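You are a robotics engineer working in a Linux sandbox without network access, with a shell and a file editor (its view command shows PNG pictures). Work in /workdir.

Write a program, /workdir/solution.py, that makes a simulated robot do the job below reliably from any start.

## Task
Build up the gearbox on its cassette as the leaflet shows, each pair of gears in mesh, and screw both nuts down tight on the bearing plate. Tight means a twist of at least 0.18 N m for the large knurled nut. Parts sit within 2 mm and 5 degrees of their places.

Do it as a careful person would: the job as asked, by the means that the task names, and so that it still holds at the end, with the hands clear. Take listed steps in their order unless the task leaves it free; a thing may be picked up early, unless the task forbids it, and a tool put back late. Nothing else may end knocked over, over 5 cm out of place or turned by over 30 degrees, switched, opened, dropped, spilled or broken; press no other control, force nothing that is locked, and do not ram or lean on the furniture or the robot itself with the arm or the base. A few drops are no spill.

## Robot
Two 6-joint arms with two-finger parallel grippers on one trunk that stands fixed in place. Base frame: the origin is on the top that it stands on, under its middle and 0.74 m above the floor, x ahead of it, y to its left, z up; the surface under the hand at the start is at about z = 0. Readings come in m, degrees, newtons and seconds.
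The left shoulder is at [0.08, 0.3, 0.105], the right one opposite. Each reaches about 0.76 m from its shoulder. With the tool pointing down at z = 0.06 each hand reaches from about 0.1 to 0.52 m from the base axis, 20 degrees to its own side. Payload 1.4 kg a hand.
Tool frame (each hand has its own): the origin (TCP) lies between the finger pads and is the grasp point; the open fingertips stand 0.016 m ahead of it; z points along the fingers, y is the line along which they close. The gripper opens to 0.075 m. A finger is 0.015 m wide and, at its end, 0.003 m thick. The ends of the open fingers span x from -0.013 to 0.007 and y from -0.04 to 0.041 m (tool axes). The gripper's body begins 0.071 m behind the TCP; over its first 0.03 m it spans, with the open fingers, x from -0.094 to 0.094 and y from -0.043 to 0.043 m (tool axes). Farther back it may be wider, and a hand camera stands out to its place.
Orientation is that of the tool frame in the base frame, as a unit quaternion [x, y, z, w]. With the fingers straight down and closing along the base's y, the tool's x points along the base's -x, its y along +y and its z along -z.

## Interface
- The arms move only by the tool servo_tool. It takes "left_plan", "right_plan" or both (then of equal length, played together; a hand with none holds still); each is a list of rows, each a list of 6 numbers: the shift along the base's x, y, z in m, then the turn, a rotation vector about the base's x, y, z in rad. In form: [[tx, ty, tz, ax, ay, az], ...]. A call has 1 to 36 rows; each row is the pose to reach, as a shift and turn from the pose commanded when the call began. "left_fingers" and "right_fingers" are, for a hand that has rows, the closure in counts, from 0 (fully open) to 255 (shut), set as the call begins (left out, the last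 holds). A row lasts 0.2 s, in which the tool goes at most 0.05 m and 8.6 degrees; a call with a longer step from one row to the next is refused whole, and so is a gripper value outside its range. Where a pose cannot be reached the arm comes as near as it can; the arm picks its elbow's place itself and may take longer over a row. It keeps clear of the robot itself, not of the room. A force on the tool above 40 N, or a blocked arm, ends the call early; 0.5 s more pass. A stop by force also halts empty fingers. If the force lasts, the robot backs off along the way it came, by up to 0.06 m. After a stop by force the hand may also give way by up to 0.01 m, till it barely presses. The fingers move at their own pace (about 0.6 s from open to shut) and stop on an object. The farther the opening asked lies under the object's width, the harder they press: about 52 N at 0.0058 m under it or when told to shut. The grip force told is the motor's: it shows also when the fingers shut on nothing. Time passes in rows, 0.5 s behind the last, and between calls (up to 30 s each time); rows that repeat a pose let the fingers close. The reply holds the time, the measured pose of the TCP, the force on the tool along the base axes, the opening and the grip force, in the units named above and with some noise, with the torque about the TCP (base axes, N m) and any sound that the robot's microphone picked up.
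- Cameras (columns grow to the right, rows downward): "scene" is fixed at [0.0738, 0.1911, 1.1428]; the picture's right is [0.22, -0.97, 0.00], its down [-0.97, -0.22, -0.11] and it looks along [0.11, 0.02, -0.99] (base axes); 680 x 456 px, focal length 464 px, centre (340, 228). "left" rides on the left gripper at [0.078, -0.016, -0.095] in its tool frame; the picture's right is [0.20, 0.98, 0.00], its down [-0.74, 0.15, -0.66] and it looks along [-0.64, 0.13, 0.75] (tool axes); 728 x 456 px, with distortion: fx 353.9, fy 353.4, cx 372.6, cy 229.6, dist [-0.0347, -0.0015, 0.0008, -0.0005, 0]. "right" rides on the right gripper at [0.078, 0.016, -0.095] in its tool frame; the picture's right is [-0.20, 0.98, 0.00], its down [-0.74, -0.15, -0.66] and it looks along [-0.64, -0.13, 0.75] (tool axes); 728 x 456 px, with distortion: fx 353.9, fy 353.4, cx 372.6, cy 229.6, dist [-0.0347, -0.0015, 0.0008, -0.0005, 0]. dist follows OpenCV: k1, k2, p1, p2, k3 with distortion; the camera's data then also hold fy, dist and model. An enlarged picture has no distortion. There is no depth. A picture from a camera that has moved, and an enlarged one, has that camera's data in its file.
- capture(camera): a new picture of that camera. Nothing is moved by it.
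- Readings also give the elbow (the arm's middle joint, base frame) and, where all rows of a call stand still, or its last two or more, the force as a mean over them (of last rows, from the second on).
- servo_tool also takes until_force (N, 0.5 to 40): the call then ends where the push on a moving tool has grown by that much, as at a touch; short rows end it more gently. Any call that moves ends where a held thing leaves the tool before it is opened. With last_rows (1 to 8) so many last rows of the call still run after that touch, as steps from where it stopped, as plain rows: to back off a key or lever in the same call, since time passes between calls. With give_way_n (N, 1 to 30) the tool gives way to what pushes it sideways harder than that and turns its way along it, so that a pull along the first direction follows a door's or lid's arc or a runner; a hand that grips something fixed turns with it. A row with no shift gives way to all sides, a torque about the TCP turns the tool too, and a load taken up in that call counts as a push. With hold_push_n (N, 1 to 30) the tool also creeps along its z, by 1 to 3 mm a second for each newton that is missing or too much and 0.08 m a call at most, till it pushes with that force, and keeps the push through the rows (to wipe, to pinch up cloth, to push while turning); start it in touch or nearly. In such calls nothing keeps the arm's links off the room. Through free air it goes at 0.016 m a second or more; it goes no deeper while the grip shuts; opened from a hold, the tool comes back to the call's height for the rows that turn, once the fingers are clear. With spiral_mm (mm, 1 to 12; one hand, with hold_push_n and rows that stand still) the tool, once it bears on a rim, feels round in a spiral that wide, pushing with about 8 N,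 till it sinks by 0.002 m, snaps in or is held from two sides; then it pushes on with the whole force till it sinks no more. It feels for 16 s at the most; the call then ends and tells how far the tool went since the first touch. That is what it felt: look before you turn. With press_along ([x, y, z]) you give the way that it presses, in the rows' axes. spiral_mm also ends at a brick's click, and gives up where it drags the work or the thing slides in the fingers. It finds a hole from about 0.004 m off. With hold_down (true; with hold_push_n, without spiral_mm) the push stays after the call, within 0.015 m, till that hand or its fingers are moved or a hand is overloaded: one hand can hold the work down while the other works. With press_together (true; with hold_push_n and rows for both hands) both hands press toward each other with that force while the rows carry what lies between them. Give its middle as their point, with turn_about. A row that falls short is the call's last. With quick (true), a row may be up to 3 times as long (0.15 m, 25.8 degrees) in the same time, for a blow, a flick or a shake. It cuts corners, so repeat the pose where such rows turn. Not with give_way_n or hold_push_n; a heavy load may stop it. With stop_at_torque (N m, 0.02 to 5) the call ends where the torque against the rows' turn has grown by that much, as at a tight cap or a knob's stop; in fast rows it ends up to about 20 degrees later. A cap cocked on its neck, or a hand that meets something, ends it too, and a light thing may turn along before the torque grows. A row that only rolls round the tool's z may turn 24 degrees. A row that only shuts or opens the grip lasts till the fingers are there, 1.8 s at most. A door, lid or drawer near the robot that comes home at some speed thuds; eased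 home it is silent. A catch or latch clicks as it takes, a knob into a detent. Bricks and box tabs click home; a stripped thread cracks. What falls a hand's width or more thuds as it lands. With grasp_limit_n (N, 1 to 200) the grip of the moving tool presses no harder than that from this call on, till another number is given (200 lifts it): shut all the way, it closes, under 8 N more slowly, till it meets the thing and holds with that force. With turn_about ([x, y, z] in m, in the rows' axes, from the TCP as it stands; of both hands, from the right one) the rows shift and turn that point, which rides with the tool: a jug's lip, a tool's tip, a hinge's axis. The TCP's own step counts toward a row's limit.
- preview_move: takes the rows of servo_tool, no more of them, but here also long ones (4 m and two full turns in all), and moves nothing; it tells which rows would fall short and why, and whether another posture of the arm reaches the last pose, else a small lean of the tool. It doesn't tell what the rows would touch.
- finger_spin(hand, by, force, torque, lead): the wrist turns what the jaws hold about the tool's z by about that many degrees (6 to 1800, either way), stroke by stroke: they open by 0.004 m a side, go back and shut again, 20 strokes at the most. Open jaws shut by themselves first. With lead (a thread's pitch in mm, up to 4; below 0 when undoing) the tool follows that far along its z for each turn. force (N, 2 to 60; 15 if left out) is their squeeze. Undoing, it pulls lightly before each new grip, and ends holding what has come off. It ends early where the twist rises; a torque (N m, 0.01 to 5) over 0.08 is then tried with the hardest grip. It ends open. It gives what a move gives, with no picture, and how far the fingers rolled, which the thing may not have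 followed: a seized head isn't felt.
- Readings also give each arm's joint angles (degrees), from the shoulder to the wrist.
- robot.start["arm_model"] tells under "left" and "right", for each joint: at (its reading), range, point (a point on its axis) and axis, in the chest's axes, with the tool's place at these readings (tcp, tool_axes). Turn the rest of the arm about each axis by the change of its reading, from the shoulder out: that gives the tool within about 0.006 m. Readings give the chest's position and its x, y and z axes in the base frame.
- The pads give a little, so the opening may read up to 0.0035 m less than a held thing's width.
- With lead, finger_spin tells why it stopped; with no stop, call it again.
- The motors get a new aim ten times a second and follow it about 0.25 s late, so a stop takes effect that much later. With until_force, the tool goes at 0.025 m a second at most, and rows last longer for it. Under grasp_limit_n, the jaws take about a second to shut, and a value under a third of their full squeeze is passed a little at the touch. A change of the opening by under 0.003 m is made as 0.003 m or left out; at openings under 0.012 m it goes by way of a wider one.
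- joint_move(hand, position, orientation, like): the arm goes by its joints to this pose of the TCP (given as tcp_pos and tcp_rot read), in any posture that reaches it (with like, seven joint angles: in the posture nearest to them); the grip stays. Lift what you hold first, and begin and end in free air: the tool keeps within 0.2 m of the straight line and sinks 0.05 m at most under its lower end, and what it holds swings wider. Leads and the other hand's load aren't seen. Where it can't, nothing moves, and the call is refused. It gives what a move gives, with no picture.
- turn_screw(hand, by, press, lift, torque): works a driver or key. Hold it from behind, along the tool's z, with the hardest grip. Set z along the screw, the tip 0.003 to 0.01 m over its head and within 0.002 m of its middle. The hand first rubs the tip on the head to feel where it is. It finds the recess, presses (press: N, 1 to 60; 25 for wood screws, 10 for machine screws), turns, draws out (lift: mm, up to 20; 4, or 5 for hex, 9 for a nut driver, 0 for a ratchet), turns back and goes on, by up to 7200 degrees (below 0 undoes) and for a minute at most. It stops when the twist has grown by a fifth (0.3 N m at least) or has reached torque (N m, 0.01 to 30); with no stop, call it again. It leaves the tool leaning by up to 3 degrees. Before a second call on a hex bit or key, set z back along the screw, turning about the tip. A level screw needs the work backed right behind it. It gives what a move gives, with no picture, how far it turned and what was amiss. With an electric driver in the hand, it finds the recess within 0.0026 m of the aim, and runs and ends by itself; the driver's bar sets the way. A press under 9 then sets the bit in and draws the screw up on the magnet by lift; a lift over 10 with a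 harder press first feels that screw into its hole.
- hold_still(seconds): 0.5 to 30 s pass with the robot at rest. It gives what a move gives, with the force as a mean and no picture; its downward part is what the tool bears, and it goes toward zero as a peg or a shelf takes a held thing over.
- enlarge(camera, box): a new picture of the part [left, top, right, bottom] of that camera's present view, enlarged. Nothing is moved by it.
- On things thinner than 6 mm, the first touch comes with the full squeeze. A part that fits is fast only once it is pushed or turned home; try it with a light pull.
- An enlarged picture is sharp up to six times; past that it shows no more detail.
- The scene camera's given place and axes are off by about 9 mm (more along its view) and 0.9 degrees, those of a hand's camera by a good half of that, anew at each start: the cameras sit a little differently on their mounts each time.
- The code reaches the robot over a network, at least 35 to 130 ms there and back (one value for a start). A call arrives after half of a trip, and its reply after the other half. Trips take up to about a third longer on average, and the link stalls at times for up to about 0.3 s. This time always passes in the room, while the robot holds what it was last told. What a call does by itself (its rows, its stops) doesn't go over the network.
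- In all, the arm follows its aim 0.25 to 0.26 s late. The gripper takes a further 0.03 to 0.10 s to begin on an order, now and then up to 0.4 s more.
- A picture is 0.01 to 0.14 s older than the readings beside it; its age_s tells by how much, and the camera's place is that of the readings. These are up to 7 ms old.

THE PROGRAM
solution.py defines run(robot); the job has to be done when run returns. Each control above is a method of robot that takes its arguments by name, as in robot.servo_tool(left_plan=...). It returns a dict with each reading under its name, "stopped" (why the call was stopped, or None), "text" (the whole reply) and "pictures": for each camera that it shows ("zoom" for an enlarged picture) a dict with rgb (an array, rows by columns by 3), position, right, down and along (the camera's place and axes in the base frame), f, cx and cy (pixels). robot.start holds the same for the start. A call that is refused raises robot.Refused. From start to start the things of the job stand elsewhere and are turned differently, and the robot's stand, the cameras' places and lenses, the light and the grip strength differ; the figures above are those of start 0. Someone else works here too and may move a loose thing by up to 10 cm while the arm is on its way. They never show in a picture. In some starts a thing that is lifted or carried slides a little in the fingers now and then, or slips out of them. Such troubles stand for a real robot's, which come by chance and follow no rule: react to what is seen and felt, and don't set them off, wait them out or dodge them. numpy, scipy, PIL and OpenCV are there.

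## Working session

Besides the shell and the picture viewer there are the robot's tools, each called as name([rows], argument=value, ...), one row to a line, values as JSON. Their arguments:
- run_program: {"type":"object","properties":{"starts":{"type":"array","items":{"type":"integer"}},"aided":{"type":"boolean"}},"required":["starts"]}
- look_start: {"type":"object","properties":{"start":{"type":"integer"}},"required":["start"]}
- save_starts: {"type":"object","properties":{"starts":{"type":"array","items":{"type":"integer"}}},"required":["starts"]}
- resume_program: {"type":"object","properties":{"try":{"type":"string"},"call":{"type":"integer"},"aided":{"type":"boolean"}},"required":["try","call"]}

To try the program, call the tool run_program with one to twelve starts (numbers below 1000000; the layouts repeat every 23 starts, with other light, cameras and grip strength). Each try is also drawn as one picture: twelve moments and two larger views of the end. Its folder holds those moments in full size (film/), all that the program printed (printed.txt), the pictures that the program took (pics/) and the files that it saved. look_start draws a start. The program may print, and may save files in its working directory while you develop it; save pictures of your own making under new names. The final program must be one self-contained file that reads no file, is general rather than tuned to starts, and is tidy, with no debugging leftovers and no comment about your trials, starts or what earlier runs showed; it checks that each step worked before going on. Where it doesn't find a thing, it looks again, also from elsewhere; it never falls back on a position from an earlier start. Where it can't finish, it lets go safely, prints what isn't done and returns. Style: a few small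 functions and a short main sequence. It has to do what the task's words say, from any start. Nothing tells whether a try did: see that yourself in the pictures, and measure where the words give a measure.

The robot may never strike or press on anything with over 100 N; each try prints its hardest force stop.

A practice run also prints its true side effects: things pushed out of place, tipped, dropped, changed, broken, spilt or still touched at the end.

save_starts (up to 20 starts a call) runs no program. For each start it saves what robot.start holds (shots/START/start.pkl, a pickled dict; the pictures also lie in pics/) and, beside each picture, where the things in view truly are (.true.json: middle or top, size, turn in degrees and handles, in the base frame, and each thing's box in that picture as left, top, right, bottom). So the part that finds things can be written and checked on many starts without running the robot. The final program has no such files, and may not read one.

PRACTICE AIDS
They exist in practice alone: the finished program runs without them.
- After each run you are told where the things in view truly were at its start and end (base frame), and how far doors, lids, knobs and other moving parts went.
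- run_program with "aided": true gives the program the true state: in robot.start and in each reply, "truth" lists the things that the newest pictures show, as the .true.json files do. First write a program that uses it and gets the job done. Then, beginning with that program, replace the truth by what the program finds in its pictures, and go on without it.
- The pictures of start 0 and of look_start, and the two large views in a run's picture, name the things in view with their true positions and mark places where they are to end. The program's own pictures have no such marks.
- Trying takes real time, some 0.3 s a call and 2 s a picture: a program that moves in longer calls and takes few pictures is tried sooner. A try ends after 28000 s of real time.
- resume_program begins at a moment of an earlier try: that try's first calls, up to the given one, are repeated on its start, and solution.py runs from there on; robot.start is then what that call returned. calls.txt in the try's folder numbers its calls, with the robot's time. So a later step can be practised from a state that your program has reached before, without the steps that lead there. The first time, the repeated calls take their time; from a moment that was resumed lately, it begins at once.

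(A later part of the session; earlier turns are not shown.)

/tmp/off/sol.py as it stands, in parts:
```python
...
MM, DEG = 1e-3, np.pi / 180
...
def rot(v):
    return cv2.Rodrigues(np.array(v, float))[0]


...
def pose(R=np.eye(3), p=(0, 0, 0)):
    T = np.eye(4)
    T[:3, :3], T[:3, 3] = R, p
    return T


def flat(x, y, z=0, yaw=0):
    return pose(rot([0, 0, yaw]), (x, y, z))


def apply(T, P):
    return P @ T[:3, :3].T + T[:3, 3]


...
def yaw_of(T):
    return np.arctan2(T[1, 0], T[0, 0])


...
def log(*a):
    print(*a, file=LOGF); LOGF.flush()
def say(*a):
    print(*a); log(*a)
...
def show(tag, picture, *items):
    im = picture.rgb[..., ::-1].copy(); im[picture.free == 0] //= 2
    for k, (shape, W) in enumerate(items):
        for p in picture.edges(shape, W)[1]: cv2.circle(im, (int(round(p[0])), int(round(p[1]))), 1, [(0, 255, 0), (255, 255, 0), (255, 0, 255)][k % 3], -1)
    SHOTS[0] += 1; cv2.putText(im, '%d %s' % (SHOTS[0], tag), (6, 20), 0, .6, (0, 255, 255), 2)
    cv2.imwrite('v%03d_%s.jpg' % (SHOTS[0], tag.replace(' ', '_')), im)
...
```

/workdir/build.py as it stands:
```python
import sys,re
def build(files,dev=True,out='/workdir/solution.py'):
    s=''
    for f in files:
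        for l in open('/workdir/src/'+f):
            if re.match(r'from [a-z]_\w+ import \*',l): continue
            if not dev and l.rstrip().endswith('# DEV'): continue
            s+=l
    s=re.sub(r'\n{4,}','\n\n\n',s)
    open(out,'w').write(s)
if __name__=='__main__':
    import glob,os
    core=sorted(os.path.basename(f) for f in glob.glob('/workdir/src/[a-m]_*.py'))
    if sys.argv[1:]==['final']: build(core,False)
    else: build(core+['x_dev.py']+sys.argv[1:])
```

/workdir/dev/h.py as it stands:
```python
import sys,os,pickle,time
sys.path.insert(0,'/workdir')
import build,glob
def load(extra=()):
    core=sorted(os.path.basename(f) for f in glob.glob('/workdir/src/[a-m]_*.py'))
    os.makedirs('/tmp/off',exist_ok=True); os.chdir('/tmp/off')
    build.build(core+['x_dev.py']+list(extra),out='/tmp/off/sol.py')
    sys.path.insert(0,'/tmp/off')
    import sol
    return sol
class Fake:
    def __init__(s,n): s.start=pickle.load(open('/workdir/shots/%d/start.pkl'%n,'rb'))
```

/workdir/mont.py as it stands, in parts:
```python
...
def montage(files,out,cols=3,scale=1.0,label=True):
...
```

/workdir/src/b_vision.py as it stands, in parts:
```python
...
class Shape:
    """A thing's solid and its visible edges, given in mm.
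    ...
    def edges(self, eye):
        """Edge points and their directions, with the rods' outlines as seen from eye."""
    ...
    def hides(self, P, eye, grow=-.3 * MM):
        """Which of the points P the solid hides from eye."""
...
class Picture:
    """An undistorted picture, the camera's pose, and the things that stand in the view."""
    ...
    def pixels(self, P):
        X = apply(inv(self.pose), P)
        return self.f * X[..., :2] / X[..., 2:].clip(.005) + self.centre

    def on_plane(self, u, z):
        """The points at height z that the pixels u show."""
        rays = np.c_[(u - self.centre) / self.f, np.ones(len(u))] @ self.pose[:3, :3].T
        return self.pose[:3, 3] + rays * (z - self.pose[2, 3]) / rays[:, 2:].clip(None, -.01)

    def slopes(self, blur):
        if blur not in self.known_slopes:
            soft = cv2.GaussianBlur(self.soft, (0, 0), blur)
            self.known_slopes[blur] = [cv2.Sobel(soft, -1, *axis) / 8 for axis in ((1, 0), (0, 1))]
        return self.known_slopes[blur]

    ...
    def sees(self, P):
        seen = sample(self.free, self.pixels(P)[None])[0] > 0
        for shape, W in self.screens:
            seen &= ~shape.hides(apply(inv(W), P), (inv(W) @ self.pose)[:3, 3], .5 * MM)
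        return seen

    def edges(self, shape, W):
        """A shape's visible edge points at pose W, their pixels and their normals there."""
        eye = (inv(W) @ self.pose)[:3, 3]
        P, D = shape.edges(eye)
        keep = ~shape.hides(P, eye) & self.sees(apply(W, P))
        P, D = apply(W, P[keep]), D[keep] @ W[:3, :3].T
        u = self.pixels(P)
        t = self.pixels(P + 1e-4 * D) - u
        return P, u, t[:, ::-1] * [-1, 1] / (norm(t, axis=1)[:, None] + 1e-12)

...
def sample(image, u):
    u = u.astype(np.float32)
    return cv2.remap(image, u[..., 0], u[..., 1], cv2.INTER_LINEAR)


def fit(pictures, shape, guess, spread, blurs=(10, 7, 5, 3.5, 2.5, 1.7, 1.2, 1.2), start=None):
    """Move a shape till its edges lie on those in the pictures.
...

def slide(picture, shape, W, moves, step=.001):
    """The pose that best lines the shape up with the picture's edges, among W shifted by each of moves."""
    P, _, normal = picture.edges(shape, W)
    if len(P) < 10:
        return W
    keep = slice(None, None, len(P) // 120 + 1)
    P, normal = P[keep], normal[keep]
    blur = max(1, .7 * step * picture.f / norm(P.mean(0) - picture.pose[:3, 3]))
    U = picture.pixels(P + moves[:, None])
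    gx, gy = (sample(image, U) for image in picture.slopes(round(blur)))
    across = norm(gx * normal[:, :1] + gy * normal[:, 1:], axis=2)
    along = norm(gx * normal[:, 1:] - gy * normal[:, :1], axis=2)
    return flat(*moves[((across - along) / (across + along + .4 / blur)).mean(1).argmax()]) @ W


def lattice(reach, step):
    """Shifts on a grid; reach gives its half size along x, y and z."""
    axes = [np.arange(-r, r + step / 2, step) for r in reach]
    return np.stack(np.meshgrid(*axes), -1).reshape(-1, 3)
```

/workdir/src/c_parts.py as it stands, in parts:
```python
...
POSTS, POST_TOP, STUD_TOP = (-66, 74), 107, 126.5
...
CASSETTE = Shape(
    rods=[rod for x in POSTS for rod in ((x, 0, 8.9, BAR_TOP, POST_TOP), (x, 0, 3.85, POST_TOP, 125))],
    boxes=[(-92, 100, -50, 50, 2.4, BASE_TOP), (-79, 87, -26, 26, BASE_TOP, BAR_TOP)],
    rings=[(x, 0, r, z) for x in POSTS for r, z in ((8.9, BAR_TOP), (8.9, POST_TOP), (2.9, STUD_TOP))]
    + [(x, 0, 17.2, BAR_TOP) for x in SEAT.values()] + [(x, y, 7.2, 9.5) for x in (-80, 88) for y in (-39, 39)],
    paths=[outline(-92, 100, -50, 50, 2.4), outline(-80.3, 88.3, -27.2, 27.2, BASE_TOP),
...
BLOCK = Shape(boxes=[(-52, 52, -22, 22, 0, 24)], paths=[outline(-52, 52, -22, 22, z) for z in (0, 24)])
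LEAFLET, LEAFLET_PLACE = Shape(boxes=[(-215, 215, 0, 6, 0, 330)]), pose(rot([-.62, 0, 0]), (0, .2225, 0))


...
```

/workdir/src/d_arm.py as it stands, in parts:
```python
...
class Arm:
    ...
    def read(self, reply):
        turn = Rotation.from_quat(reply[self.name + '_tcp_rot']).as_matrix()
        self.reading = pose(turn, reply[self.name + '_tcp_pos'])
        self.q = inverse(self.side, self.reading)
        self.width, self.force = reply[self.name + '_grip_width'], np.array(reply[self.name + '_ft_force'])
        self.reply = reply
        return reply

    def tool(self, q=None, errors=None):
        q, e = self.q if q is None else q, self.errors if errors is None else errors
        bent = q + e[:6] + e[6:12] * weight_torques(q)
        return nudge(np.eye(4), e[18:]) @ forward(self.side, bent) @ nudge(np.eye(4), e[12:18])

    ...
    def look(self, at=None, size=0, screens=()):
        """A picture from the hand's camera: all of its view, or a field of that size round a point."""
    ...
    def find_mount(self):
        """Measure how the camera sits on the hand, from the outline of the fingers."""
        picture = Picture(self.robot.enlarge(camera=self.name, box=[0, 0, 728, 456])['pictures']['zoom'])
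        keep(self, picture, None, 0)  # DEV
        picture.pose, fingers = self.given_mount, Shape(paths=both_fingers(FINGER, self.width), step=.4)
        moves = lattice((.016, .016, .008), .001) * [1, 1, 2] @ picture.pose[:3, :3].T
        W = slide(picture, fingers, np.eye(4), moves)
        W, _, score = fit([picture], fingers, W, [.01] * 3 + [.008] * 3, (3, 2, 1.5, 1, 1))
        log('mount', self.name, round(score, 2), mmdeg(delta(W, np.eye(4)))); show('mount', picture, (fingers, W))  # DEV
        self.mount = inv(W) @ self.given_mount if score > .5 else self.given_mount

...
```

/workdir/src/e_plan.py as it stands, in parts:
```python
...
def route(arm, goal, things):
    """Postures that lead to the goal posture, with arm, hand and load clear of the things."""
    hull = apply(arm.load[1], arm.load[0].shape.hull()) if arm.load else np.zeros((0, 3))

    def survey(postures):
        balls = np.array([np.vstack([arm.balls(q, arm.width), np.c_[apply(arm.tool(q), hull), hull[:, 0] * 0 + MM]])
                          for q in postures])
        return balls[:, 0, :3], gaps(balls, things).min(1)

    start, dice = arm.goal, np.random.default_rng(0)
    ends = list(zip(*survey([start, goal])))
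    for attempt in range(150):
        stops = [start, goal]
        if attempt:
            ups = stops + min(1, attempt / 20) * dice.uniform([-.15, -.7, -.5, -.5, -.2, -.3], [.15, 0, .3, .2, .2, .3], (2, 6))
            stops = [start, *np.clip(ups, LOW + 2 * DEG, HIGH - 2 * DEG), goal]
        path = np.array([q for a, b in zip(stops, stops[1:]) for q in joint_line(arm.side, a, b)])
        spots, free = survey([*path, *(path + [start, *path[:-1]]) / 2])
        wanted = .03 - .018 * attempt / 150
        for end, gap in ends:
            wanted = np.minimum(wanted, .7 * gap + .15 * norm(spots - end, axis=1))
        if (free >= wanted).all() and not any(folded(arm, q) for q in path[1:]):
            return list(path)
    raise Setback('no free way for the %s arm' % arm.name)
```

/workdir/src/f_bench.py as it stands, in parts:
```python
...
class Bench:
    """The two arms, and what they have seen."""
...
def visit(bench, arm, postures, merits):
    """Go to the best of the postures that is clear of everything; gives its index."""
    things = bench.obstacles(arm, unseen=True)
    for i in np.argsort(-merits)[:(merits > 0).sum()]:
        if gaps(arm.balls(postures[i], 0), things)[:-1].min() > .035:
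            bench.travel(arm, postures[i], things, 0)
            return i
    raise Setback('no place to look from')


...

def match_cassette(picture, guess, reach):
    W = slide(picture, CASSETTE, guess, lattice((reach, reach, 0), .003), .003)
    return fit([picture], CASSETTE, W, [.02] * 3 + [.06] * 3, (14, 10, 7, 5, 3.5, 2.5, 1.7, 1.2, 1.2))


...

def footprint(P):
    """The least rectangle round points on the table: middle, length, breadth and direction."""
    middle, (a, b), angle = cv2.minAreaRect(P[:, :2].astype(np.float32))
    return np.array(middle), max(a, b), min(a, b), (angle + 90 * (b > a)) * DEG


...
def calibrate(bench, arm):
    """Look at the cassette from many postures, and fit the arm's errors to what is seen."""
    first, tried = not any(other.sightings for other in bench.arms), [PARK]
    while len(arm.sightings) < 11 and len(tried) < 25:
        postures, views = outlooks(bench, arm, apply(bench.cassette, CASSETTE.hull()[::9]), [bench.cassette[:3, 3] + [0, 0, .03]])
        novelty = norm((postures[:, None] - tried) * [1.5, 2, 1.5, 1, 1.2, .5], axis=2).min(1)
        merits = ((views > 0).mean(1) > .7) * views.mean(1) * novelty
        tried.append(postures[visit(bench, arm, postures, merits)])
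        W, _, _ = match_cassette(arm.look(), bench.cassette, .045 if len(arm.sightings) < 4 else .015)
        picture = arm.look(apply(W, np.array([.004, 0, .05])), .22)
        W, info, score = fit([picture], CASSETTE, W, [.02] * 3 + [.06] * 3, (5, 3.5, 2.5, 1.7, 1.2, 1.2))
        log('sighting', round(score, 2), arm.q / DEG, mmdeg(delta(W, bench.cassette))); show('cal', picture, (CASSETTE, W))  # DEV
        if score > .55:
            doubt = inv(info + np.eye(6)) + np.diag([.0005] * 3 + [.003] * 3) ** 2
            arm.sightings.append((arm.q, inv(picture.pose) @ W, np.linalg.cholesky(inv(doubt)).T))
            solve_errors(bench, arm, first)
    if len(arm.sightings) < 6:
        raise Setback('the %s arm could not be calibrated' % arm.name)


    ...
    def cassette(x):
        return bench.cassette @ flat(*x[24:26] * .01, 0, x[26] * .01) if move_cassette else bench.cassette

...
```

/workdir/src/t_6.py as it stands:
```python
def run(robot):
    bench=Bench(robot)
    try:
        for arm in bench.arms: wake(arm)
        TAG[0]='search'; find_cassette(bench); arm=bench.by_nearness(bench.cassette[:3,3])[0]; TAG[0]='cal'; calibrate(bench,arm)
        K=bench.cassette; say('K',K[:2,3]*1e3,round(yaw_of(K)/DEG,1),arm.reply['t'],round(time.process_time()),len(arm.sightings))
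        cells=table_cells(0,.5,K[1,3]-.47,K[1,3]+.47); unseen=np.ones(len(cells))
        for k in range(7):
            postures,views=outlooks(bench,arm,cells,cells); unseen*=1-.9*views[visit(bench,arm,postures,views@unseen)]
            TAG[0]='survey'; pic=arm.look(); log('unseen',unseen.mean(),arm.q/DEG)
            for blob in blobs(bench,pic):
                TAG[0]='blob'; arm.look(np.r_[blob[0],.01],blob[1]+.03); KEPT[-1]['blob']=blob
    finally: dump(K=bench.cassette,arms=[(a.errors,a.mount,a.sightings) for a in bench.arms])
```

View /workdir/view/a.png

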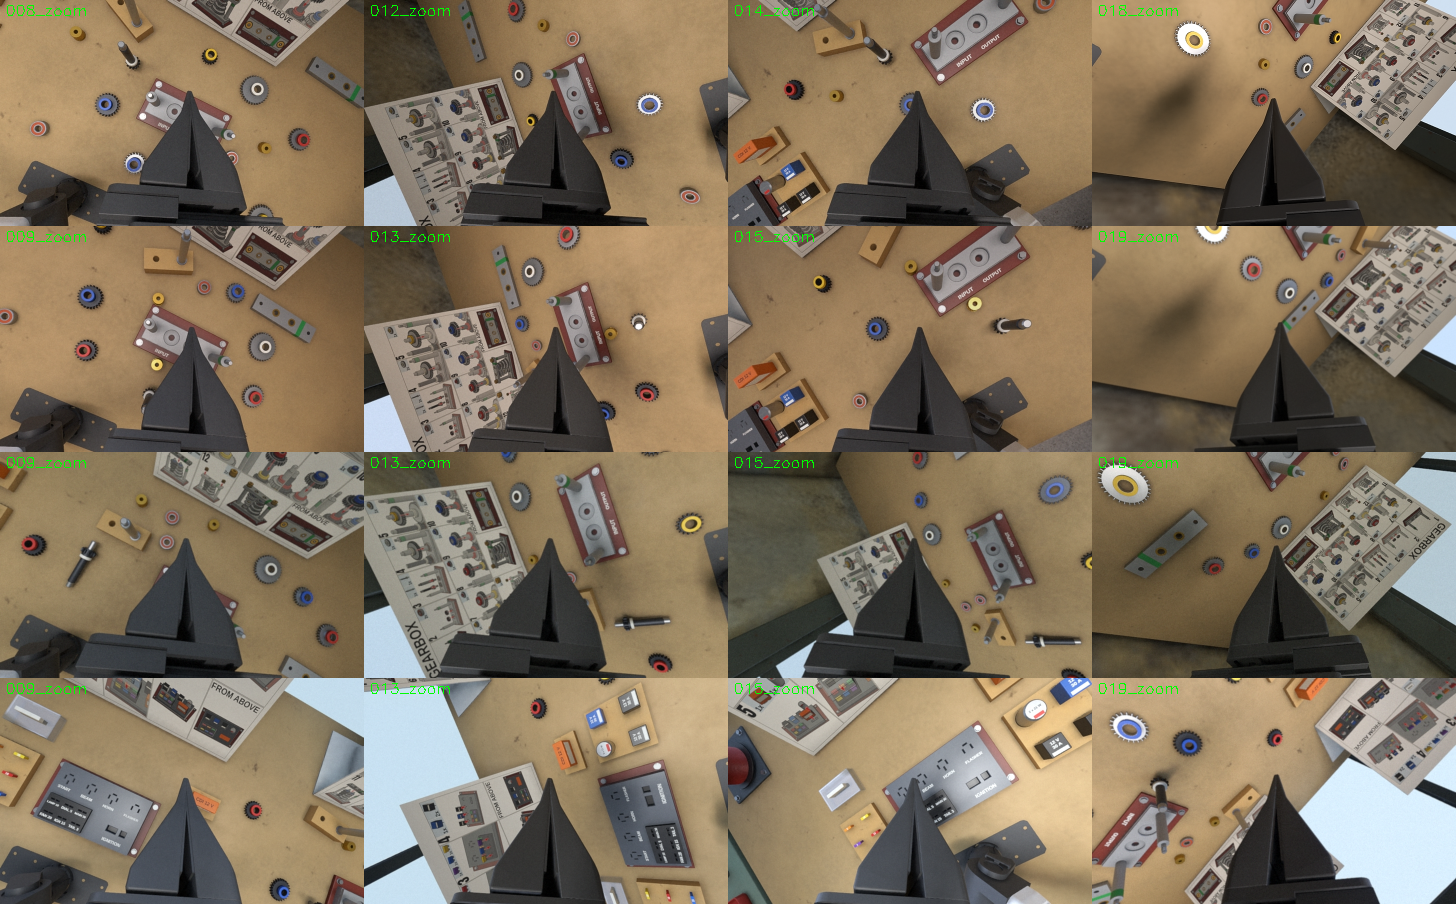

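```bash
cd /workdir; python3 - <<'EOF'
p='src/b_vision.py'; s=open(p).read()
a=s.index('def slide'); b=s.index('def lattice')
s=s[:a]+'''def slide(picture, shape, poses, moves, step=.001):
    """The pose that best lines the shape up with the picture's edges, among the poses shifted by each of moves."""
    best = (-1, poses[0])
    for W in poses:
        P, _, normal = picture.edges(shape, W, all_over=True)
        P, normal = P[::len(P) // 120 + 1], normal[::len(P) // 120 + 1]
        blur = max(1, .7 * step * picture.f / norm(W[:3, 3] - picture.pose[:3, 3]))
        U = picture.pixels(P + moves[:, None])
        gx, gy = (sample(image, U) for image in picture.slopes(round(blur)))
        across = norm(gx * normal[:, :1] + gy * normal[:, 1:], axis=2)
        along = norm(gx * normal[:, 1:] - gy * normal[:, :1], axis=2)
        scores = (sample(picture.free, U) * (across - along) / (across + along + .4 / blur)).mean(1)
        best = max(best, (scores.max(), flat(*moves[scores.argmax()]) @ W), key=lambda entry: entry[0])
    return best[1]


'''+s[b:]
s=s.replace('''    def edges(self, shape, W):
        """A shape's visible edge points at pose W, their pixels and their normals there."""''','''    def edges(self, shape, W, all_over=False):
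        """A shape's visible edge points at pose W, their pixels and their normals there."""''')
s=s.replace("keep = ~shape.hides(P, eye) & self.sees(apply(W, P))","keep = ~shape.hides(P, eye) & (all_over or self.sees(apply(W, P)))")
open(p,'w').write(s)
p='src/d_arm.py'; s=open(p).read()
s=s.replace("slide(picture, fingers, np.eye(4), moves)","slide(picture, fingers, [np.eye(4)], moves)")
open(p,'w').write(s)
p='src/e_plan.py'; s=open(p).read()
s=s.replace("wanted = np.minimum(wanted, .7 * gap + .15 * norm(spots - end, axis=1))","wanted = np.minimum(wanted, gap - .3 * abs(gap) + .15 * norm(spots - end, axis=1))")
open(p,'w').write(s)
p='src/f_bench.py'; s=open(p).read()
s=s.replace("things)[:-1].min() > .035","things).min() > .035")
a=s.index('def match_cassette'); b=s.index('def footprint')
s=s[:a]+'''def match_cassette(picture, guesses, reach):
    W = slide(picture, CASSETTE, guesses, lattice((reach, reach, 0), .004), .004)
    return fit([picture], CASSETTE, W, [.02] * 3 + [.06] * 3, (14, 10, 7, 5, 3.5, 2.5, 1.7, 1.2, 1.2))


def greenness(picture, P):
    r, g, b = sample(picture.rgb, picture.pixels(P)[None])[0].astype(float).T
    return ((g - r) / (g + r + 1)).max()


def spot_cassette(picture):
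    """The cassette's pose, if the picture shows its dark red base, its edges and its green band; else None."""
    r, g, b = cv2.GaussianBlur(picture.rgb, (0, 0), 1).astype(float).transpose(2, 0, 1)
    red = picture.on_plane(np.argwhere((r > 1.35 * g) & (b > .75 * g) & (picture.free > 0))[::20, ::-1], 0)
    band = np.c_[np.full(12, POSTS[1]), np.zeros(12), np.linspace(70, 103, 12)] * MM
    for _ in range(3):
        if len(red) < 20:
            break
        near = norm(red[:, None] - red[::5], axis=2) < .1
        patch = near[:, near.sum(0).argmax()]
        middle, red = red[patch].mean(0), red[~patch]
        W, _, _ = match_cassette(picture, [flat(*middle, yaw) for yaw in np.arange(0, 360, 10) * DEG], .05)
        for guess in (W, W @ flat(.008, 0, 0, np.pi)):
            W, _, score = match_cassette(picture, [guess], 0)
            log('spot', round(score, 2), round(greenness(picture, apply(W, band)), 2), W[:3, 3], yaw_of(W) / DEG); show('spot', picture, (CASSETTE, W))  # DEV
            if score > .55 and greenness(picture, apply(W, band)) > .12:
                return W


'''+s[b:]
s=s.replace("match_cassette(arm.look(), bench.cassette,","match_cassette(arm.look(), [bench.cassette],")
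open(p,'w').write(s)
EOF
cat >> dev/h.py <<'EOF'
import cv2,json,numpy as np
def kept(S,run):
    K,more=pickle.load(open('/workdir/runs/%s/kept.pkl'%run,'rb'))
    files=sorted(glob.glob('/workdir/runs/%s/pics/*_zoom.png'%run))
    for k in K: k['file']=files[k['n']-1]
    return K,more
def pic(S,k):
    j=json.load(open(k['file'][:-3]+'json')); j['rgb']=cv2.imread(k['file'])[...,::-1].copy()
    p=S.Picture(j); p.pose=k['pose']; p.free=cv2.imdecode(k['free'],0); return p
EOF
cat > dev/q4.py <<'EOF'
from h import *
S=load(); globals().update(vars(S))
S.show=lambda *a:0
out=[]
S.log=lambda *a:out.append('%.2f/%.2f'%a[1:3])
for s in (0,1,2,3,4,8,13,16):
    K,more=kept(S,'027_start%d'%s)
    for k in K:
        if k['tag']=='search':
            out.clear(); t=time.time(); W=spot_cassette(pic(S,k)); print(s,k['n'],None if W is None else (W[:3,3],round(yaw_of(W)/DEG)),round(time.time()-t,1),*out)
EOF
cd dev; python3 q4.py
```

```text
0 3 (array([0.31, 0.16, 0.  ]), -91) 0.9 0.33/0.00 0.36/-0.03 0.88/0.21
0 4 (array([ 0.31,  0.16, -0.  ]), -90) 0.4 0.82/0.26
0 5 None 1.4 0.78/0.00 0.67/-0.01 0.41/0.00 0.43/0.00 0.13/-0.09 0.13/-0.04
0 6 None 1.4 0.29/-0.11 0.31/0.30 0.48/-0.03 0.45/-0.03 0.20/-0.03 0.19/-0.04
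1 3 (array([0.32, 0.16, 0.  ]), -91) 0.4 0.86/0.22
1 4 (array([ 0.32,  0.16, -0.  ]), -91) 0.4 0.82/0.26
1 5 None 1.4 0.77/0.00 0.66/-0.02 0.21/0.01 0.26/0.00 0.45/-0.07 0.43/0.00
1 6 None 1.4 0.31/-0.05 0.31/0.33 0.40/-0.00 0.45/-0.02 0.16/-0.08 0.15/0.03
2 3 (array([ 0.3 ,  0.15, -0.01]), -92) 0.9 0.32/0.00 0.32/0.01 0.86/0.27
2 4 (array([0.32, 0.14, 0.01]), -92) 0.5 0.80/0.34
2 5 (array([0.32, 0.14, 0.  ]), -93) 0.4 0.82/0.34
2 6 None 1.4 0.23/0.38 0.23/-0.07 0.48/0.02 0.48/0.00 0.18/-0.03 0.18/-0.07
3 3 (array([0.32, 0.16, 0.  ]), -91) 0.9 0.36/-0.02 0.31/0.00 0.88/0.26
3 4 (array([ 0.32,  0.17, -0.  ]), -90) 0.4 0.81/0.31
3 5 None 1.4 0.80/0.00 0.69/0.01 0.48/0.00 0.47/0.00 0.38/0.02 0.35/0.00
3 6 None 1.4 0.28/0.37 0.27/-0.06 0.42/0.01 0.43/0.01 0.16/0.03 0.13/0.03
4 3 None 1.5 0.36/-0.01 0.37/-0.00 0.24/0.00 0.24/-0.06 0.11/0.00 0.12/0.00
4 4 (array([0.26, 0.1 , 0.  ]), -91) 0.4 0.73/0.35
4 5 (array([ 0.26,  0.1 , -0.  ]), -91) 0.4 0.76/0.30
4 6 (array([0.28, 0.1 , 0.01]), -101) 0.4 0.61/0.00 0.62/0.40
8 3 (array([ 0.31,  0.18, -0.  ]), -91) 0.9 0.36/0.00 0.35/-0.02 0.86/0.25
8 4 (array([ 0.3 ,  0.16, -0.01]), -91) 0.4 0.79/0.27
8 5 None 1.5 0.76/0.00 0.65/0.01 0.25/0.04 0.25/0.02 0.17/-0.04 0.20/-0.07
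8 6 None 1.5 0.33/0.33 0.32/-0.09 0.42/-0.02 0.44/-0.03 0.17/0.00 0.17/-0.09
13 3 None 1.4 0.50/0.00 0.50/0.00 0.32/0.01 0.33/0.00 0.34/0.00 0.34/-0.01
13 4 None 1.6 0.30/0.03 0.28/-0.07 0.31/0.03 0.32/0.00 0.17/-0.06 0.16/0.00
13 5 None 1.5 0.42/0.00 0.41/0.00 0.28/-0.08 0.25/0.00 0.35/0.00 0.34/0.00
13 6 (array([ 0.24, -0.39, -0.01]), -91) 0.5 0.75/0.41
16 3 None 1.5 0.71/0.00 0.81/0.00 0.26/0.02 0.27/0.00 0.43/-0.05 0.42/0.00
16 4 None 1.5 0.33/-0.08 0.34/0.01 0.26/-0.08 0.25/-0.08 0.22/0.00 0.23/0.00
16 5 None 1.5 0.25/0.02 0.25/-0.07 0.33/-0.06 0.33/0.00 0.25/-0.09 0.29/0.00
16 6 (array([ 0.28, -0.29,  0.  ]), -88) 0.5 0.76/0.38
```

```bash
cd /workdir; sed -i 's/if score > .55 and greenness/if score > .68 and greenness/' src/f_bench.py; python3 - <<'EOF'
p='/workdir/src/t_6.py'; s=open(p).read()
s=s.replace("    finally:","    except Setback as e: say('SETBACK',e)\n    finally:")
open(p,'w').write(s)
EOF
python3 build.py t_6.py
```

```text
(no output)
```

run_program(starts=[4,16])

```text
start 4: the program ran to its end; ended at 168 s after 120 calls; force stops 0; side effects: none; picture: runs/028_start4/film.png
truly, at the start (base frame, m): ball bearing middle [0.358, 0.217, 0.005], turned -7.0 degrees; ball bearing middle [0.414, 0.233, 0.005], turned -93.0 degrees; input shaft middle [0.233, 0.351, 0.012], turned -91.0 degrees; output shaft middle [0.337, 0.28, 0.059], turned -90.0 degrees; white banded output gear middle [0.414, -0.022, 0.01], turned -77.0 degrees; yellow banded output gear middle [0.125, -0.181, 0.01], turned 135.0 degrees; yellow banded input gear middle [0.109, 0.176, 0.01], turned 94.0 degrees; red banded output gear middle [0.34, -0.222, 0.01], turned 9.0 degrees; blue banded output gear middle [0.395, -0.129, 0.01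], turned 140.0 degrees; blue banded input gear middle [0.12, 0.021, 0.01], turned -51.0 degrees; bearing plate middle [0.227, -0.23, 0.006], turned -95.0 degrees; large knurled nut middle [0.445, 0.141, 0.008], turned 56.0 degrees; large knurled nut middle [0.416, 0.31, 0.008], turned -167.0 degrees; shaft block middle [0.337, 0.307, 0.012], turned -90.0 degrees; gearbox leaflet middle [0.581, 0.108, 0.133], turned -90.0 degrees; blue relay middle [0.244, 0.558, 0.022], turned -90.0 degrees
truly, at the end (base frame, m): ball bearing middle [0.358, 0.217, 0.005], turned -7.0 degrees; ball bearing middle [0.414, 0.233, 0.005], turned -93.0 degrees; input shaft middle [0.233, 0.351, 0.012], turned -91.0 degrees; output shaft middle [0.337, 0.28, 0.059], turned -90.0 degrees; white banded output gear middle [0.414, -0.022, 0.01], turned -77.0 degrees; yellow banded output gear middle [0.125, -0.181, 0.01], turned 135.0 degrees; yellow banded input gear middle [0.109, 0.176, 0.01], turned 94.0 degrees; blue banded output gear middle [0.395, -0.129, 0.01], turned 140.0 degrees; blue banded input gear middle [0.12, 0.021, 0.01], turned -51.0 degrees; bearing plate middle [0.227, -0.23, 0.006], turned -95.0 degrees; large knurled nut middle [0.445, 0.141, 0.008], turned 56.0 degrees; large knurled nut middle [0.416, 0.31, 0.008], turned -167.0 degrees; black relay middle [0.184, 0.558, 0.022], turned -90.0 degrees; blue relay middle [0.244, 0.558, 0.022], turned -90.0 degrees; black relay middle [0.184, 0.618, 0.022], turned -90.0 degrees; flasher relay middle [0.244, 0.618, 0.026], turned -90.0 degrees
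K [263.35 111.81] -89.4 107.5 12 11

start 16: the program ran to its end; ended at 162 s after 129 calls; force stops 0; side effects: none; picture: runs/028_start16/film.png
truly, at the start (base frame, m): ball bearing middle [0.4, 0.086, 0.005], turned -53.0 degrees; input shaft middle [0.009, -0.169, 0.054], turned 59.0 degrees; output shaft middle [0.383, -0.19, 0.059], turned -80.0 degrees; white banded output gear middle [0.161, -0.318, 0.01], turned 99.0 degrees; yellow banded output gear middle [0.195, -0.635, 0.01], turned 162.0 degrees; yellow banded input gear middle [0.335, -0.044, 0.01], turned 175.0 degrees; red banded input gear middle [0.249, -0.121, 0.01], turned 116.0 degrees; blue banded output gear middle [0.298, -0.681, 0.01], turned -47.0 degrees; blue banded input gear middle [0.164, -0.176, 0.01], turned 94.0 degrees; bearing plate middle [0.332, -0.514, 0.006], turned 33.0 degrees; large knurled nut middle [0.379, -0.373, 0.008], turned 54.0 degrees; large knurled nut middle [0.024, -0.418, 0.008], turned -45.0 degrees; ignition module middle [0.327, 0.198, 0.031], turned -90.0 degrees; ignition holder middle [0.327, 0.198, 0.007], turned -90.0 degrees; shaft block middle [0.378, -0.164, 0.012], turned -80.0 degrees; fuse panel leaflet middle [0.541, 0.388, 0.133], turned -90.0 degrees
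truly, at the end (base frame, m): ball bearing middle [0.4, 0.086, 0.005], turned -53.0 degrees; input shaft middle [0.009, -0.169, 0.054], turned 59.0 degrees; output shaft middle [0.383, -0.19, 0.059], turned -80.0 degrees; white banded output gear middle [0.161, -0.318, 0.01], turned 99.0 degrees; yellow banded output gear middle [0.195, -0.635, 0.01], turned 162.0 degrees; yellow banded input gear middle [0.335, -0.044, 0.01], turned 175.0 degrees; red banded output gear middle [0.203, -0.475, 0.01], turned -92.0 degrees; red banded input gear middle [0.249, -0.121, 0.01], turned 116.0 degrees; blue banded output gear middle [0.298, -0.681, 0.01], turned -47.0 degrees; blue banded input gear middle [0.164, -0.176, 0.01], turned 94.0 degrees; bearing plate middle [0.332, -0.514, 0.006], turned 33.0 degrees; large knurled nut middle [0.379, -0.373, 0.008], turned 54.0 degrees; large knurled nut middle [0.024, -0.418, 0.008], turned -45.0 degrees; shaft block middle [0.378, -0.164, 0.012], turned -80.0 degrees; gearbox leaflet middle [0.561, -0.229, 0.133], turned -94.0 degrees
K [ 253.56 -288.48] -89.8 114.3 16 11
```

run_program(starts=[3,8,13,21,35,38])

```text
start 3: the program ran to its end; ended at 145 s after 117 calls; force stops 0; side effects: none; picture: runs/029_start3/film.png
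truly, at the start (base frame, m): ball bearing middle [0.185, 0.378, 0.005], turned 142.0 degrees; ball bearing middle [0.472, 0.438, 0.005], turned -14.0 degrees; input shaft middle [0.272, 0.169, 0.062], turned -64.0 degrees; output shaft middle [0.366, 0.311, 0.059], turned -115.0 degrees; white banded output gear middle [0.343, -0.032, 0.01], turned -120.0 degrees; yellow banded output gear middle [0.169, -0.057, 0.01], turned -53.0 degrees; yellow banded input gear middle [0.416, 0.093, 0.01], turned -124.0 degrees; red banded output gear middle [0.393, -0.211, 0.01], turned -113.0 degrees; blue banded output gear middle [0.15, 0.152, 0.01], turned -149.0 degrees; blue banded input gear middle [0.334, 0.499, 0.01], turned -97.0 degrees; bearing plate middle [0.54, -0.148, 0.006], turned -172.0 degrees; large knurled nut middle [0.397, 0.484, 0.008], turned -161.0 degrees; large knurled nut middle [0.457, 0.021, 0.008], turned 143.0 degrees; shaft block middle [0.378, 0.336, 0.012], turned -115.0 degrees; gearbox leaflet middle [0.614, 0.232, 0.133], turned -90.0 degrees; blue relay middle [0.294, 0.608, 0.022], turned -90.0 degrees
truly, at the end (base frame, m): ball bearing middle [0.185, 0.378, 0.005], turned 142.0 degrees; ball bearing middle [0.472, 0.438, 0.005], turned -14.0 degrees; output shaft middle [0.366, 0.311, 0.059], turned -115.0 degrees; white banded output gear middle [0.343, -0.032, 0.01], turned -120.0 degrees; yellow banded output gear middle [0.169, -0.057, 0.01], turned -53.0 degrees; yellow banded input gear middle [0.416, 0.093, 0.01], turned -124.0 degrees; red banded output gear middle [0.393, -0.211, 0.01], turned -113.0 degrees; red banded input gear middle [0.284, 0.312, 0.01], turned -75.0 degrees; blue banded output gear middle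 [0.15, 0.152, 0.01], turned -149.0 degrees; blue banded input gear middle [0.334, 0.499, 0.01], turned -97.0 degrees; bearing plate middle [0.54, -0.148, 0.006], turned -172.0 degrees; large knurled nut middle [0.397, 0.484, 0.008], turned -161.0 degrees; shaft block middle [0.378, 0.336, 0.012], turned -115.0 degrees
K [309.55 151.88] -90.6 99.5 11 11

start 8: the program ran to its end; ended at 148 s after 121 calls; force stops 0; side effects: none; picture: runs/029_start8/film.png
truly, at the start (base frame, m): ball bearing middle [0.195, 0.2, 0.005], turned 139.0 degrees; ball bearing middle [0.384, 0.527, 0.005], turned 33.0 degrees; input shaft middle [0.332, 0.409, 0.054], turned 55.0 degrees; output shaft middle [0.466, 0.304, 0.059], turned -102.0 degrees; white banded output gear middle [0.245, -0.082, 0.01], turned 10.0 degrees; yellow banded output gear middle [0.431, 0.104, 0.01], turned 175.0 degrees; yellow banded input gear middle [0.356, 0.321, 0.01], turned 16.0 degrees; red banded output gear middle [0.34, -0.168, 0.01], turned -128.0 degrees; red banded input gear middle [0.3, 0.468, 0.01], turned 180.0 degrees; blue banded output gear middle [0.261, 0.326, 0.01], turned 45.0 degrees; blue banded input gear middle [0.502, 0.438, 0.01], turned -5.0 degrees; bearing plate middle [0.385, -0.031, 0.006], turned -156.0 degrees; large knurled nut middle [0.495, 0.223, 0.008], turned 107.0 degrees; large knurled nut middle [0.448, 0.18, 0.008], turned -165.0 degrees; black relay middle [0.234, 0.608, 0.022], turned -90.0 degrees; black relay middle [0.234, 0.668, 0.022], turned -90.0 degrees
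truly, at the end (base frame, m): ball bearing middle [0.195, 0.2, 0.005], turned 139.0 degrees; ball bearing middle [0.384, 0.527, 0.005], turned 33.0 degrees; input shaft middle [0.332, 0.409, 0.054], turned 55.0 degrees; output shaft middle [0.466, 0.304, 0.059], turned -102.0 degrees; white banded output gear middle [0.245, -0.082, 0.01], turned 10.0 degrees; yellow banded output gear middle [0.431, 0.104, 0.01], turned 175.0 degrees; red banded output gear middle [0.34, -0.168, 0.01], turned -128.0 degrees; red banded input gear middle [0.3, 0.468, 0.01], turned 180.0 degrees; blue banded input gear middle [0.502, 0.438, 0.01], turned -5.0 degrees; bearing plate middle [0.385, -0.031, 0.006], turned -156.0 degrees; large knurled nut middle [0.495, 0.223, 0.008], turned 107.0 degrees; large knurled nut middle [0.448, 0.18, 0.008], turned -165.0 degrees
K [322.32 156.7 ] -90.2 98.9 11 11

start 13: the program ran to its end; ended at 189 s after 139 calls; force stops 0; side effects: none; picture: runs/029_start13/film.png
truly, at the start (base frame, m): ball bearing middle [0.12, -0.091, 0.005], turned 42.0 degrees; ball bearing middle [0.369, -0.394, 0.005], turned 79.0 degrees; input shaft middle [0.222, -0.259, 0.054], turned 104.0 degrees; output shaft middle [0.415, -0.249, 0.059], turned -98.0 degrees; white banded output gear middle [0.119, -0.517, 0.01], turned 12.0 degrees; yellow banded output gear middle [0.158, -0.728, 0.01], turned 72.0 degrees; yellow banded input gear middle [0.205, -0.012, 0.01], turned -160.0 degrees; red banded input gear middle [0.368, -0.031, 0.01], turned -52.0 degrees; blue banded output gear middle [0.144, -0.199, 0.01], turned -167.0 degrees; blue banded input gear middle [0.223, -0.168, 0.01], turned -16.0 degrees; bearing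 plate middle [0.307, -0.624, 0.006], turned 127.0 degrees; large knurled nut middle [0.394, -0.308, 0.008], turned -73.0 degrees; large knurled nut middle [0.387, -0.453, 0.008], turned -47.0 degrees; shaft block middle [0.418, -0.222, 0.012], turned -98.0 degrees; fuse panel leaflet middle [0.541, 0.288, 0.133], turned -90.0 degrees; gearbox leaflet middle [0.578, -0.375, 0.133], turned -88.0 degrees
truly, at the end (base frame, m): ball bearing middle [0.12, -0.091, 0.005], turned 42.0 degrees; ball bearing middle [0.369, -0.394, 0.005], turned 79.0 degrees; input shaft middle [0.222, -0.259, 0.054], turned 104.0 degrees; output shaft middle [0.415, -0.249, 0.059], turned -98.0 degrees; white banded output gear middle [0.119, -0.517, 0.01], turned 12.0 degrees; yellow banded output gear middle [0.158, -0.728, 0.01], turned 72.0 degrees; yellow banded input gear middle [0.205, -0.012, 0.01], turned -160.0 degrees; red banded output gear middle [0.151, -0.384, 0.01], turned -61.0 degrees; red banded input gear middle [0.368, -0.031, 0.01], turned -52.0 degrees; blue banded output gear middle [0.144, -0.199, 0.01], turned -167.0 degrees; blue banded input gear middle [0.223, -0.168, 0.01], turned -16.0 degrees; bearing plate middle [0.307, -0.624, 0.006], turned 127.0 degrees; large knurled nut middle [0.394, -0.308, 0.008], turned -73.0 degrees; large knurled nut middle [0.387, -0.453, 0.008], turned -47.0 degrees; gearbox leaflet middle [0.578, -0.375, 0.133], turned -88.0 degrees; shaft block middle [0.418, -0.222, 0.012], turned -98.0 degrees
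K [ 261.96 -397.57] -90.5 126.6 18 11

start 21: the program ran to its end; ended at 173 s after 143 calls; force stops 0; side effects: none; picture: runs/029_start21/film.png
truly, at the start (base frame, m): ball bearing middle [0.428, -0.232, 0.005], turned -87.0 degrees; ball bearing middle [0.417, -0.139, 0.005], turned -19.0 degrees; input shaft middle [0.35, 0.088, 0.054], turned -149.0 degrees; output shaft middle [0.467, -0.045, 0.059], turned -84.0 degrees; white banded output gear middle [0.434, -0.599, 0.01], turned 10.0 degrees; yellow banded output gear middle [0.19, -0.401, 0.01], turned 122.0 degrees; yellow banded input gear middle [0.134, -0.108, 0.01], turned -73.0 degrees; red banded output gear middle [0.441, -0.505, 0.01], turned -22.0 degrees; red banded input gear middle [0.167, -0.218, 0.01], turned 96.0 degrees; blue banded output gear middle [0.218, -0.621, 0.01], turned -161.0 degrees; blue banded input gear middle [0.194, -0.306, 0.01], turned 41.0 degrees; bearing plate middle [0.374, -0.403, 0.006], turned 15.0 degrees; large knurled nut middle [0.235, -0.03, 0.008], turned 134.0 degrees; large knurled nut middle [0.357, -0.087, 0.008], turned -65.0 degrees; ignition module middle [0.377, 0.248, 0.031], turned -90.0 degrees; ignition holder middle [0.377, 0.248, 0.007], turned -90.0 degrees
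truly, at the end (base frame, m): ball bearing middle [0.417, -0.139, 0.005], turned -19.0 degrees; input shaft middle [0.35, 0.088, 0.054], turned -149.0 degrees; output shaft middle [0.467, -0.045, 0.059], turned -84.0 degrees; white banded output gear middle [0.434, -0.599, 0.01], turned 10.0 degrees; yellow banded output gear middle [0.19, -0.401, 0.01], turned 122.0 degrees; yellow banded input gear middle [0.134, -0.108, 0.01], turned -73.0 degrees; red banded output gear middle [0.441, -0.505, 0.01], turned -22.0 degrees; red banded input gear middle [0.167, -0.218, 0.01], turned 96.0 degrees; blue banded output gear middle [0.218, -0.621, 0.01], turned -161.0 degrees; bearing plate middle [0.374, -0.403, 0.006], turned 15.0 degrees; large knurled nut middle [0.235, -0.03, 0.008], turned 134.0 degrees; large knurled nut middle [0.357, -0.087, 0.008], turned -65.0 degrees; shaft block middle [0.465, -0.018, 0.012], turned -84.0 degrees; blue relay middle [0.294, 0.208, 0.022], turned -90.0 degrees; black relay middle [0.234, 0.208, 0.022], turned -90.0 degrees; ignition module middle [0.377, 0.248, 0.031], turned -90.0 degrees
K [ 312.04 -236.4 ] -89.4 126.4 16 11

start 35: the program ran to its end; ended at 139 s after 114 calls; force stops 0; side effects: none; picture: runs/029_start35/film.png
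truly, at the start (base frame, m): ball bearing middle [0.216, 0.391, 0.005], turned 11.0 degrees; ball bearing middle [0.218, 0.259, 0.005], turned -124.0 degrees; input shaft middle [0.472, 0.25, 0.054], turned 38.0 degrees; output shaft middle [0.453, 0.314, 0.059], turned -88.0 degrees; white banded output gear middle [0.443, 0.163, 0.01], turned 71.0 degrees; yellow banded output gear middle [0.115, -0.17, 0.01], turned -26.0 degrees; yellow banded input gear middle [0.383, 0.294, 0.01], turned -118.0 degrees; red banded output gear middle [0.276, -0.181, 0.01], turned 16.0 degrees; red banded input gear middle [0.463, 0.459, 0.01], turned -169.0 degrees; blue banded output gear middle [0.367, -0.085, 0.01], turned -107.0 degrees; blue banded input gear middle [0.313, 0.403, 0.01], turned -174.0 degrees; bearing plate middle [0.463, -0.054, 0.006], turned -92.0 degrees; large knurled nut middle [0.369, 0.533, 0.008], turned -55.0 degrees; large knurled nut middle [0.234, 0.006, 0.008], turned 161.0 degrees; shaft block middle [0.453, 0.341, 0.012], turned -88.0 degrees; gearbox leaflet middle [0.631, 0.158, 0.133], turned -90.0 degrees
truly, at the end (base frame, m): ball bearing middle [0.216, 0.391, 0.005], turned 11.0 degrees; ball bearing middle [0.218, 0.259, 0.005], turned -124.0 degrees; input shaft middle [0.472, 0.25, 0.054], turned 38.0 degrees; output shaft middle [0.453, 0.314, 0.059], turned -88.0 degrees; white banded output gear middle [0.443, 0.163, 0.01], turned 71.0 degrees; yellow banded output gear middle [0.115, -0.17, 0.01], turned -26.0 degrees; yellow banded input gear middle [0.383, 0.294, 0.01], turned -118.0 degrees; red banded output gear middle [0.276, -0.181, 0.01], turned 16.0 degrees; red banded input gear middle [0.463, 0.459, 0.01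], turned -169.0 degrees; blue banded input gear middle [0.313, 0.403, 0.01], turned -174.0 degrees; bearing plate middle [0.463, -0.054, 0.006], turned -92.0 degrees; large knurled nut middle [0.369, 0.533, 0.008], turned -55.0 degrees; large knurled nut middle [0.234, 0.006, 0.008], turned 161.0 degrees
K [322.52 156.35] -90.0 94.0 11 11

start 38: the program ran to its end; ended at 140 s after 117 calls; force stops 0; side effects: none; picture: runs/029_start38/film.png
truly, at the start (base frame, m): ball bearing middle [0.166, 0.152, 0.005], turned 46.0 degrees; ball bearing middle [0.259, 0.512, 0.005], turned 12.0 degrees; input shaft middle [0.238, 0.294, 0.054], turned 143.0 degrees; output shaft middle [0.469, 0.323, 0.059], turned -99.0 degrees; white banded output gear middle [0.46, 0.234, 0.01], turned 159.0 degrees; yellow banded output gear middle [0.291, -0.212, 0.01], turned 142.0 degrees; yellow banded input gear middle [0.316, 0.315, 0.01], turned 168.0 degrees; red banded output gear middle [0.173, -0.144, 0.01], turned 91.0 degrees; red banded input gear middle [0.508, 0.484, 0.01], turned 147.0 degrees; blue banded output gear middle [0.248, 0.0, 0.01], turned -102.0 degrees; blue banded input gear middle [0.441, 0.087, 0.01], turned 4.0 degrees; bearing plate middle [0.396, -0.016, 0.006], turned 171.0 degrees; large knurled nut middle [0.481, -0.129, 0.008], turned -105.0 degrees; large knurled nut middle [0.359, -0.119, 0.008], turned -10.0 degrees; shaft block middle [0.473, 0.35, 0.012], turned -99.0 degrees; gearbox leaflet middle [0.631, 0.158, 0.133], turned -90.0 degrees
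truly, at the end (base frame, m): ball bearing middle [0.166, 0.152, 0.005], turned 46.0 degrees; ball bearing middle [0.259, 0.512, 0.005], turned 12.0 degrees; input shaft middle [0.238, 0.294, 0.054], turned 143.0 degrees; output shaft middle [0.469, 0.323, 0.059], turned -99.0 degrees; white banded output gear middle [0.46, 0.234, 0.01], turned 159.0 degrees; yellow banded output gear middle [0.291, -0.212, 0.01], turned 142.0 degrees; yellow banded input gear middle [0.316, 0.315, 0.01], turned 168.0 degrees; red banded output gear middle [0.173, -0.144, 0.01], turned 91.0 degrees; red banded input gear middle [0.508, 0.484, 0.01], turned 147.0 degrees; blue banded output gear middle [0.248, 0.0, 0.01], turned -102.0 degrees; blue banded input gear middle [0.441, 0.087, 0.01], turned 4.0 degrees; bearing plate middle [0.396, -0.016, 0.006], turned 171.0 degrees; large knurled nut middle [0.481, -0.129, 0.008], turned -105.0 degrees; large knurled nut middle [0.359, -0.119, 0.008], turned -10.0 degrees
K [297.22 157.42] -89.9 94.8 11 11
```

```bash
cd /workdir; python3 - <<'EOF'
p='src/b_vision.py'; s=open(p).read()
a=s.index('def slide'); b=s.index('def lattice')
s=s[:a]+'''def slide(pictures, shape, poses, moves, step=.001):
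    """The pose that best lines the shape up with the pictures' edges, among the poses shifted by each of moves."""
    scores = np.zeros((len(poses), len(moves)))
    for picture in pictures:
        for W, score in zip(poses, scores):
            P, _, normal = picture.edges(shape, W, all_over=True)
            P, normal = P[::len(P) // 120 + 1], normal[::len(P) // 120 + 1]
            blur = max(1, .7 * step * picture.f / norm(W[:3, 3] - picture.pose[:3, 3]))
            U = picture.pixels(P + moves[:, None])
            gx, gy = (sample(image, U) for image in picture.slopes(round(blur)))
            across = norm(gx * normal[:, :1] + gy * normal[:, 1:], axis=2)
            along = norm(gx * normal[:, 1:] - gy * normal[:, :1], axis=2)
            score += (sample(picture.free, U) * (across - along) / (across + along + .4 / blur)).mean(1)
    best_pose, best_move = np.unravel_index(scores.argmax(), scores.shape)
    return flat(*moves[best_move]) @ poses[best_pose]


'''+s[b:]
open(p,'w').write(s)
p='src/d_arm.py'; s=open(p).read()
s=s.replace("slide(picture, fingers,","slide([picture], fingers,")
open(p,'w').write(s)
p='src/f_bench.py'; s=open(p).read()
s=s.replace("slide(picture, CASSETTE,","slide([picture], CASSETTE,")
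open(p,'w').write(s)
p='src/c_parts.py'; s=open(p).read()
s=s.replace('''LEAFLET, LEAFLET_PLACE = Shape(boxes=[(-215, 215, 0, 6, 0, 330)]), pose(rot([-.62, 0, 0]), (0, .2225, 0))
''','''LEAFLET = Shape(boxes=[(-210, 210, -4, 0, 0, 326)], step=4,
                paths=[[(-210, 0, 250), (-210, 0, 0), (210, 0, 0), (210, 0, 250)]])
LEAFLET_PLACE = pose(rot([-.62, 0, 0]), (0, .2225, 0))
''').replace("(-210, 210, -4, 0, 0, 326)","(-210, 210, 0, 4, 0, 326)")
open(p,'w').write(s)
EOF
cat >> dev/h.py <<'EOF'
RUNS=['028_start4','028_start16','029_start3','029_start8','029_start13','029_start21','029_start35','029_start38']
TRUTH=pickle.load(open('/workdir/dev/truths.pkl','rb'))
def bench_of(S,run):
    K,more=kept(S,run); n=int(run.split('start')[1]); b=S.Bench(Fake(n)); b.cassette=more['K']
    for a,(e,m,s) in zip(b.arms,more['arms']): a.errors,a.mount,a.sightings=e,m,s
    arms={a.name:a for a in b.arms}
    for k in K: k['pose']=arms[k['arm']].tool(k['q'])@arms[k['arm']].mount
    return b,K,TRUTH[n%23]
EOF
cat > dev/q5.py <<'EOF'
from h import *
S=load(); globals().update(vars(S)); from mont import montage
ims=[]
for run in RUNS:
    b,K,truth=bench_of(S,run); t=time.time()
    pics=[pic(S,k) for k in K if k['tag']=='cal' and k['size']==0]
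    W=slide(pics,LEAFLET,[b.cassette@flat(0,.2225,0,y*DEG)@pose(rot([-.62,0,0])) for y in range(-6,7,2)],lattice((.03,.14,0),.004),.004)
    W,info,sc=fit(pics,LEAFLET,W,[.01,.01,.001,.003,.01,.03],(5,3.5,2.5,2))
    L=[x for x in truth if x['name']=='gearbox leaflet']
    print(run,round(sc,2),apply(W,np.array([0,0,.163]))*1e3,round(yaw_of(W)/DEG,1),L and (L[0]['centre'],L[0]['yaw']),np.sqrt(np.diag(inv(info+np.eye(6))))[:2]*1e3,round(time.time()-t,1))
    p=max(pics,key=lambda p:len(p.edges(LEAFLET,W)[0])); im=p.rgb[...,::-1].copy()
    for u in p.edges(LEAFLET,W)[1]: cv2.circle(im,(int(u[0]),int(u[1])),2,(0,255,0),-1)
    ims.append(im)
montage(ims,'/workdir/view/a.png',4,.5)
EOF
cd dev; python3 q5.py
```

```text
028_start4 0.73 [584.03 106.93 133.48] -89.9 ([0.581, 0.108, 0.133], -90.0) [2.82 1.33] 1.1
028_start16 0.72 [ 553.23 -228.29  133.83] -94.0 ([0.561, -0.229, 0.133], -94.0) [1.2  0.87] 1.0
029_start3 0.76 [614.82 217.85 133.49] -91.0 ([0.614, 0.232, 0.133], -90.0) [1.31 0.88] 1.1
029_start8 0.7 [641.86 172.93 132.79] -88.8 [] [1.07 0.82] 1.1
029_start13 0.75 [ 578.31 -386.79  134.7 ] -89.2 ([0.578, -0.375, 0.133], -88.0) [1.11 0.83] 1.1
029_start21 0.72 [ 618.97 -272.43  133.82] -89.4 [] [1.31 1.01] 1.1
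029_start35 0.74 [643.73 154.42 133.42] -90.4 ([0.631, 0.158, 0.133], -90.0) [1.4  0.84] 1.1
029_start38 0.76 [616.47 152.81 133.82] -90.0 ([0.631, 0.158, 0.133], -90.0) [1.  0.7] 1.1
```

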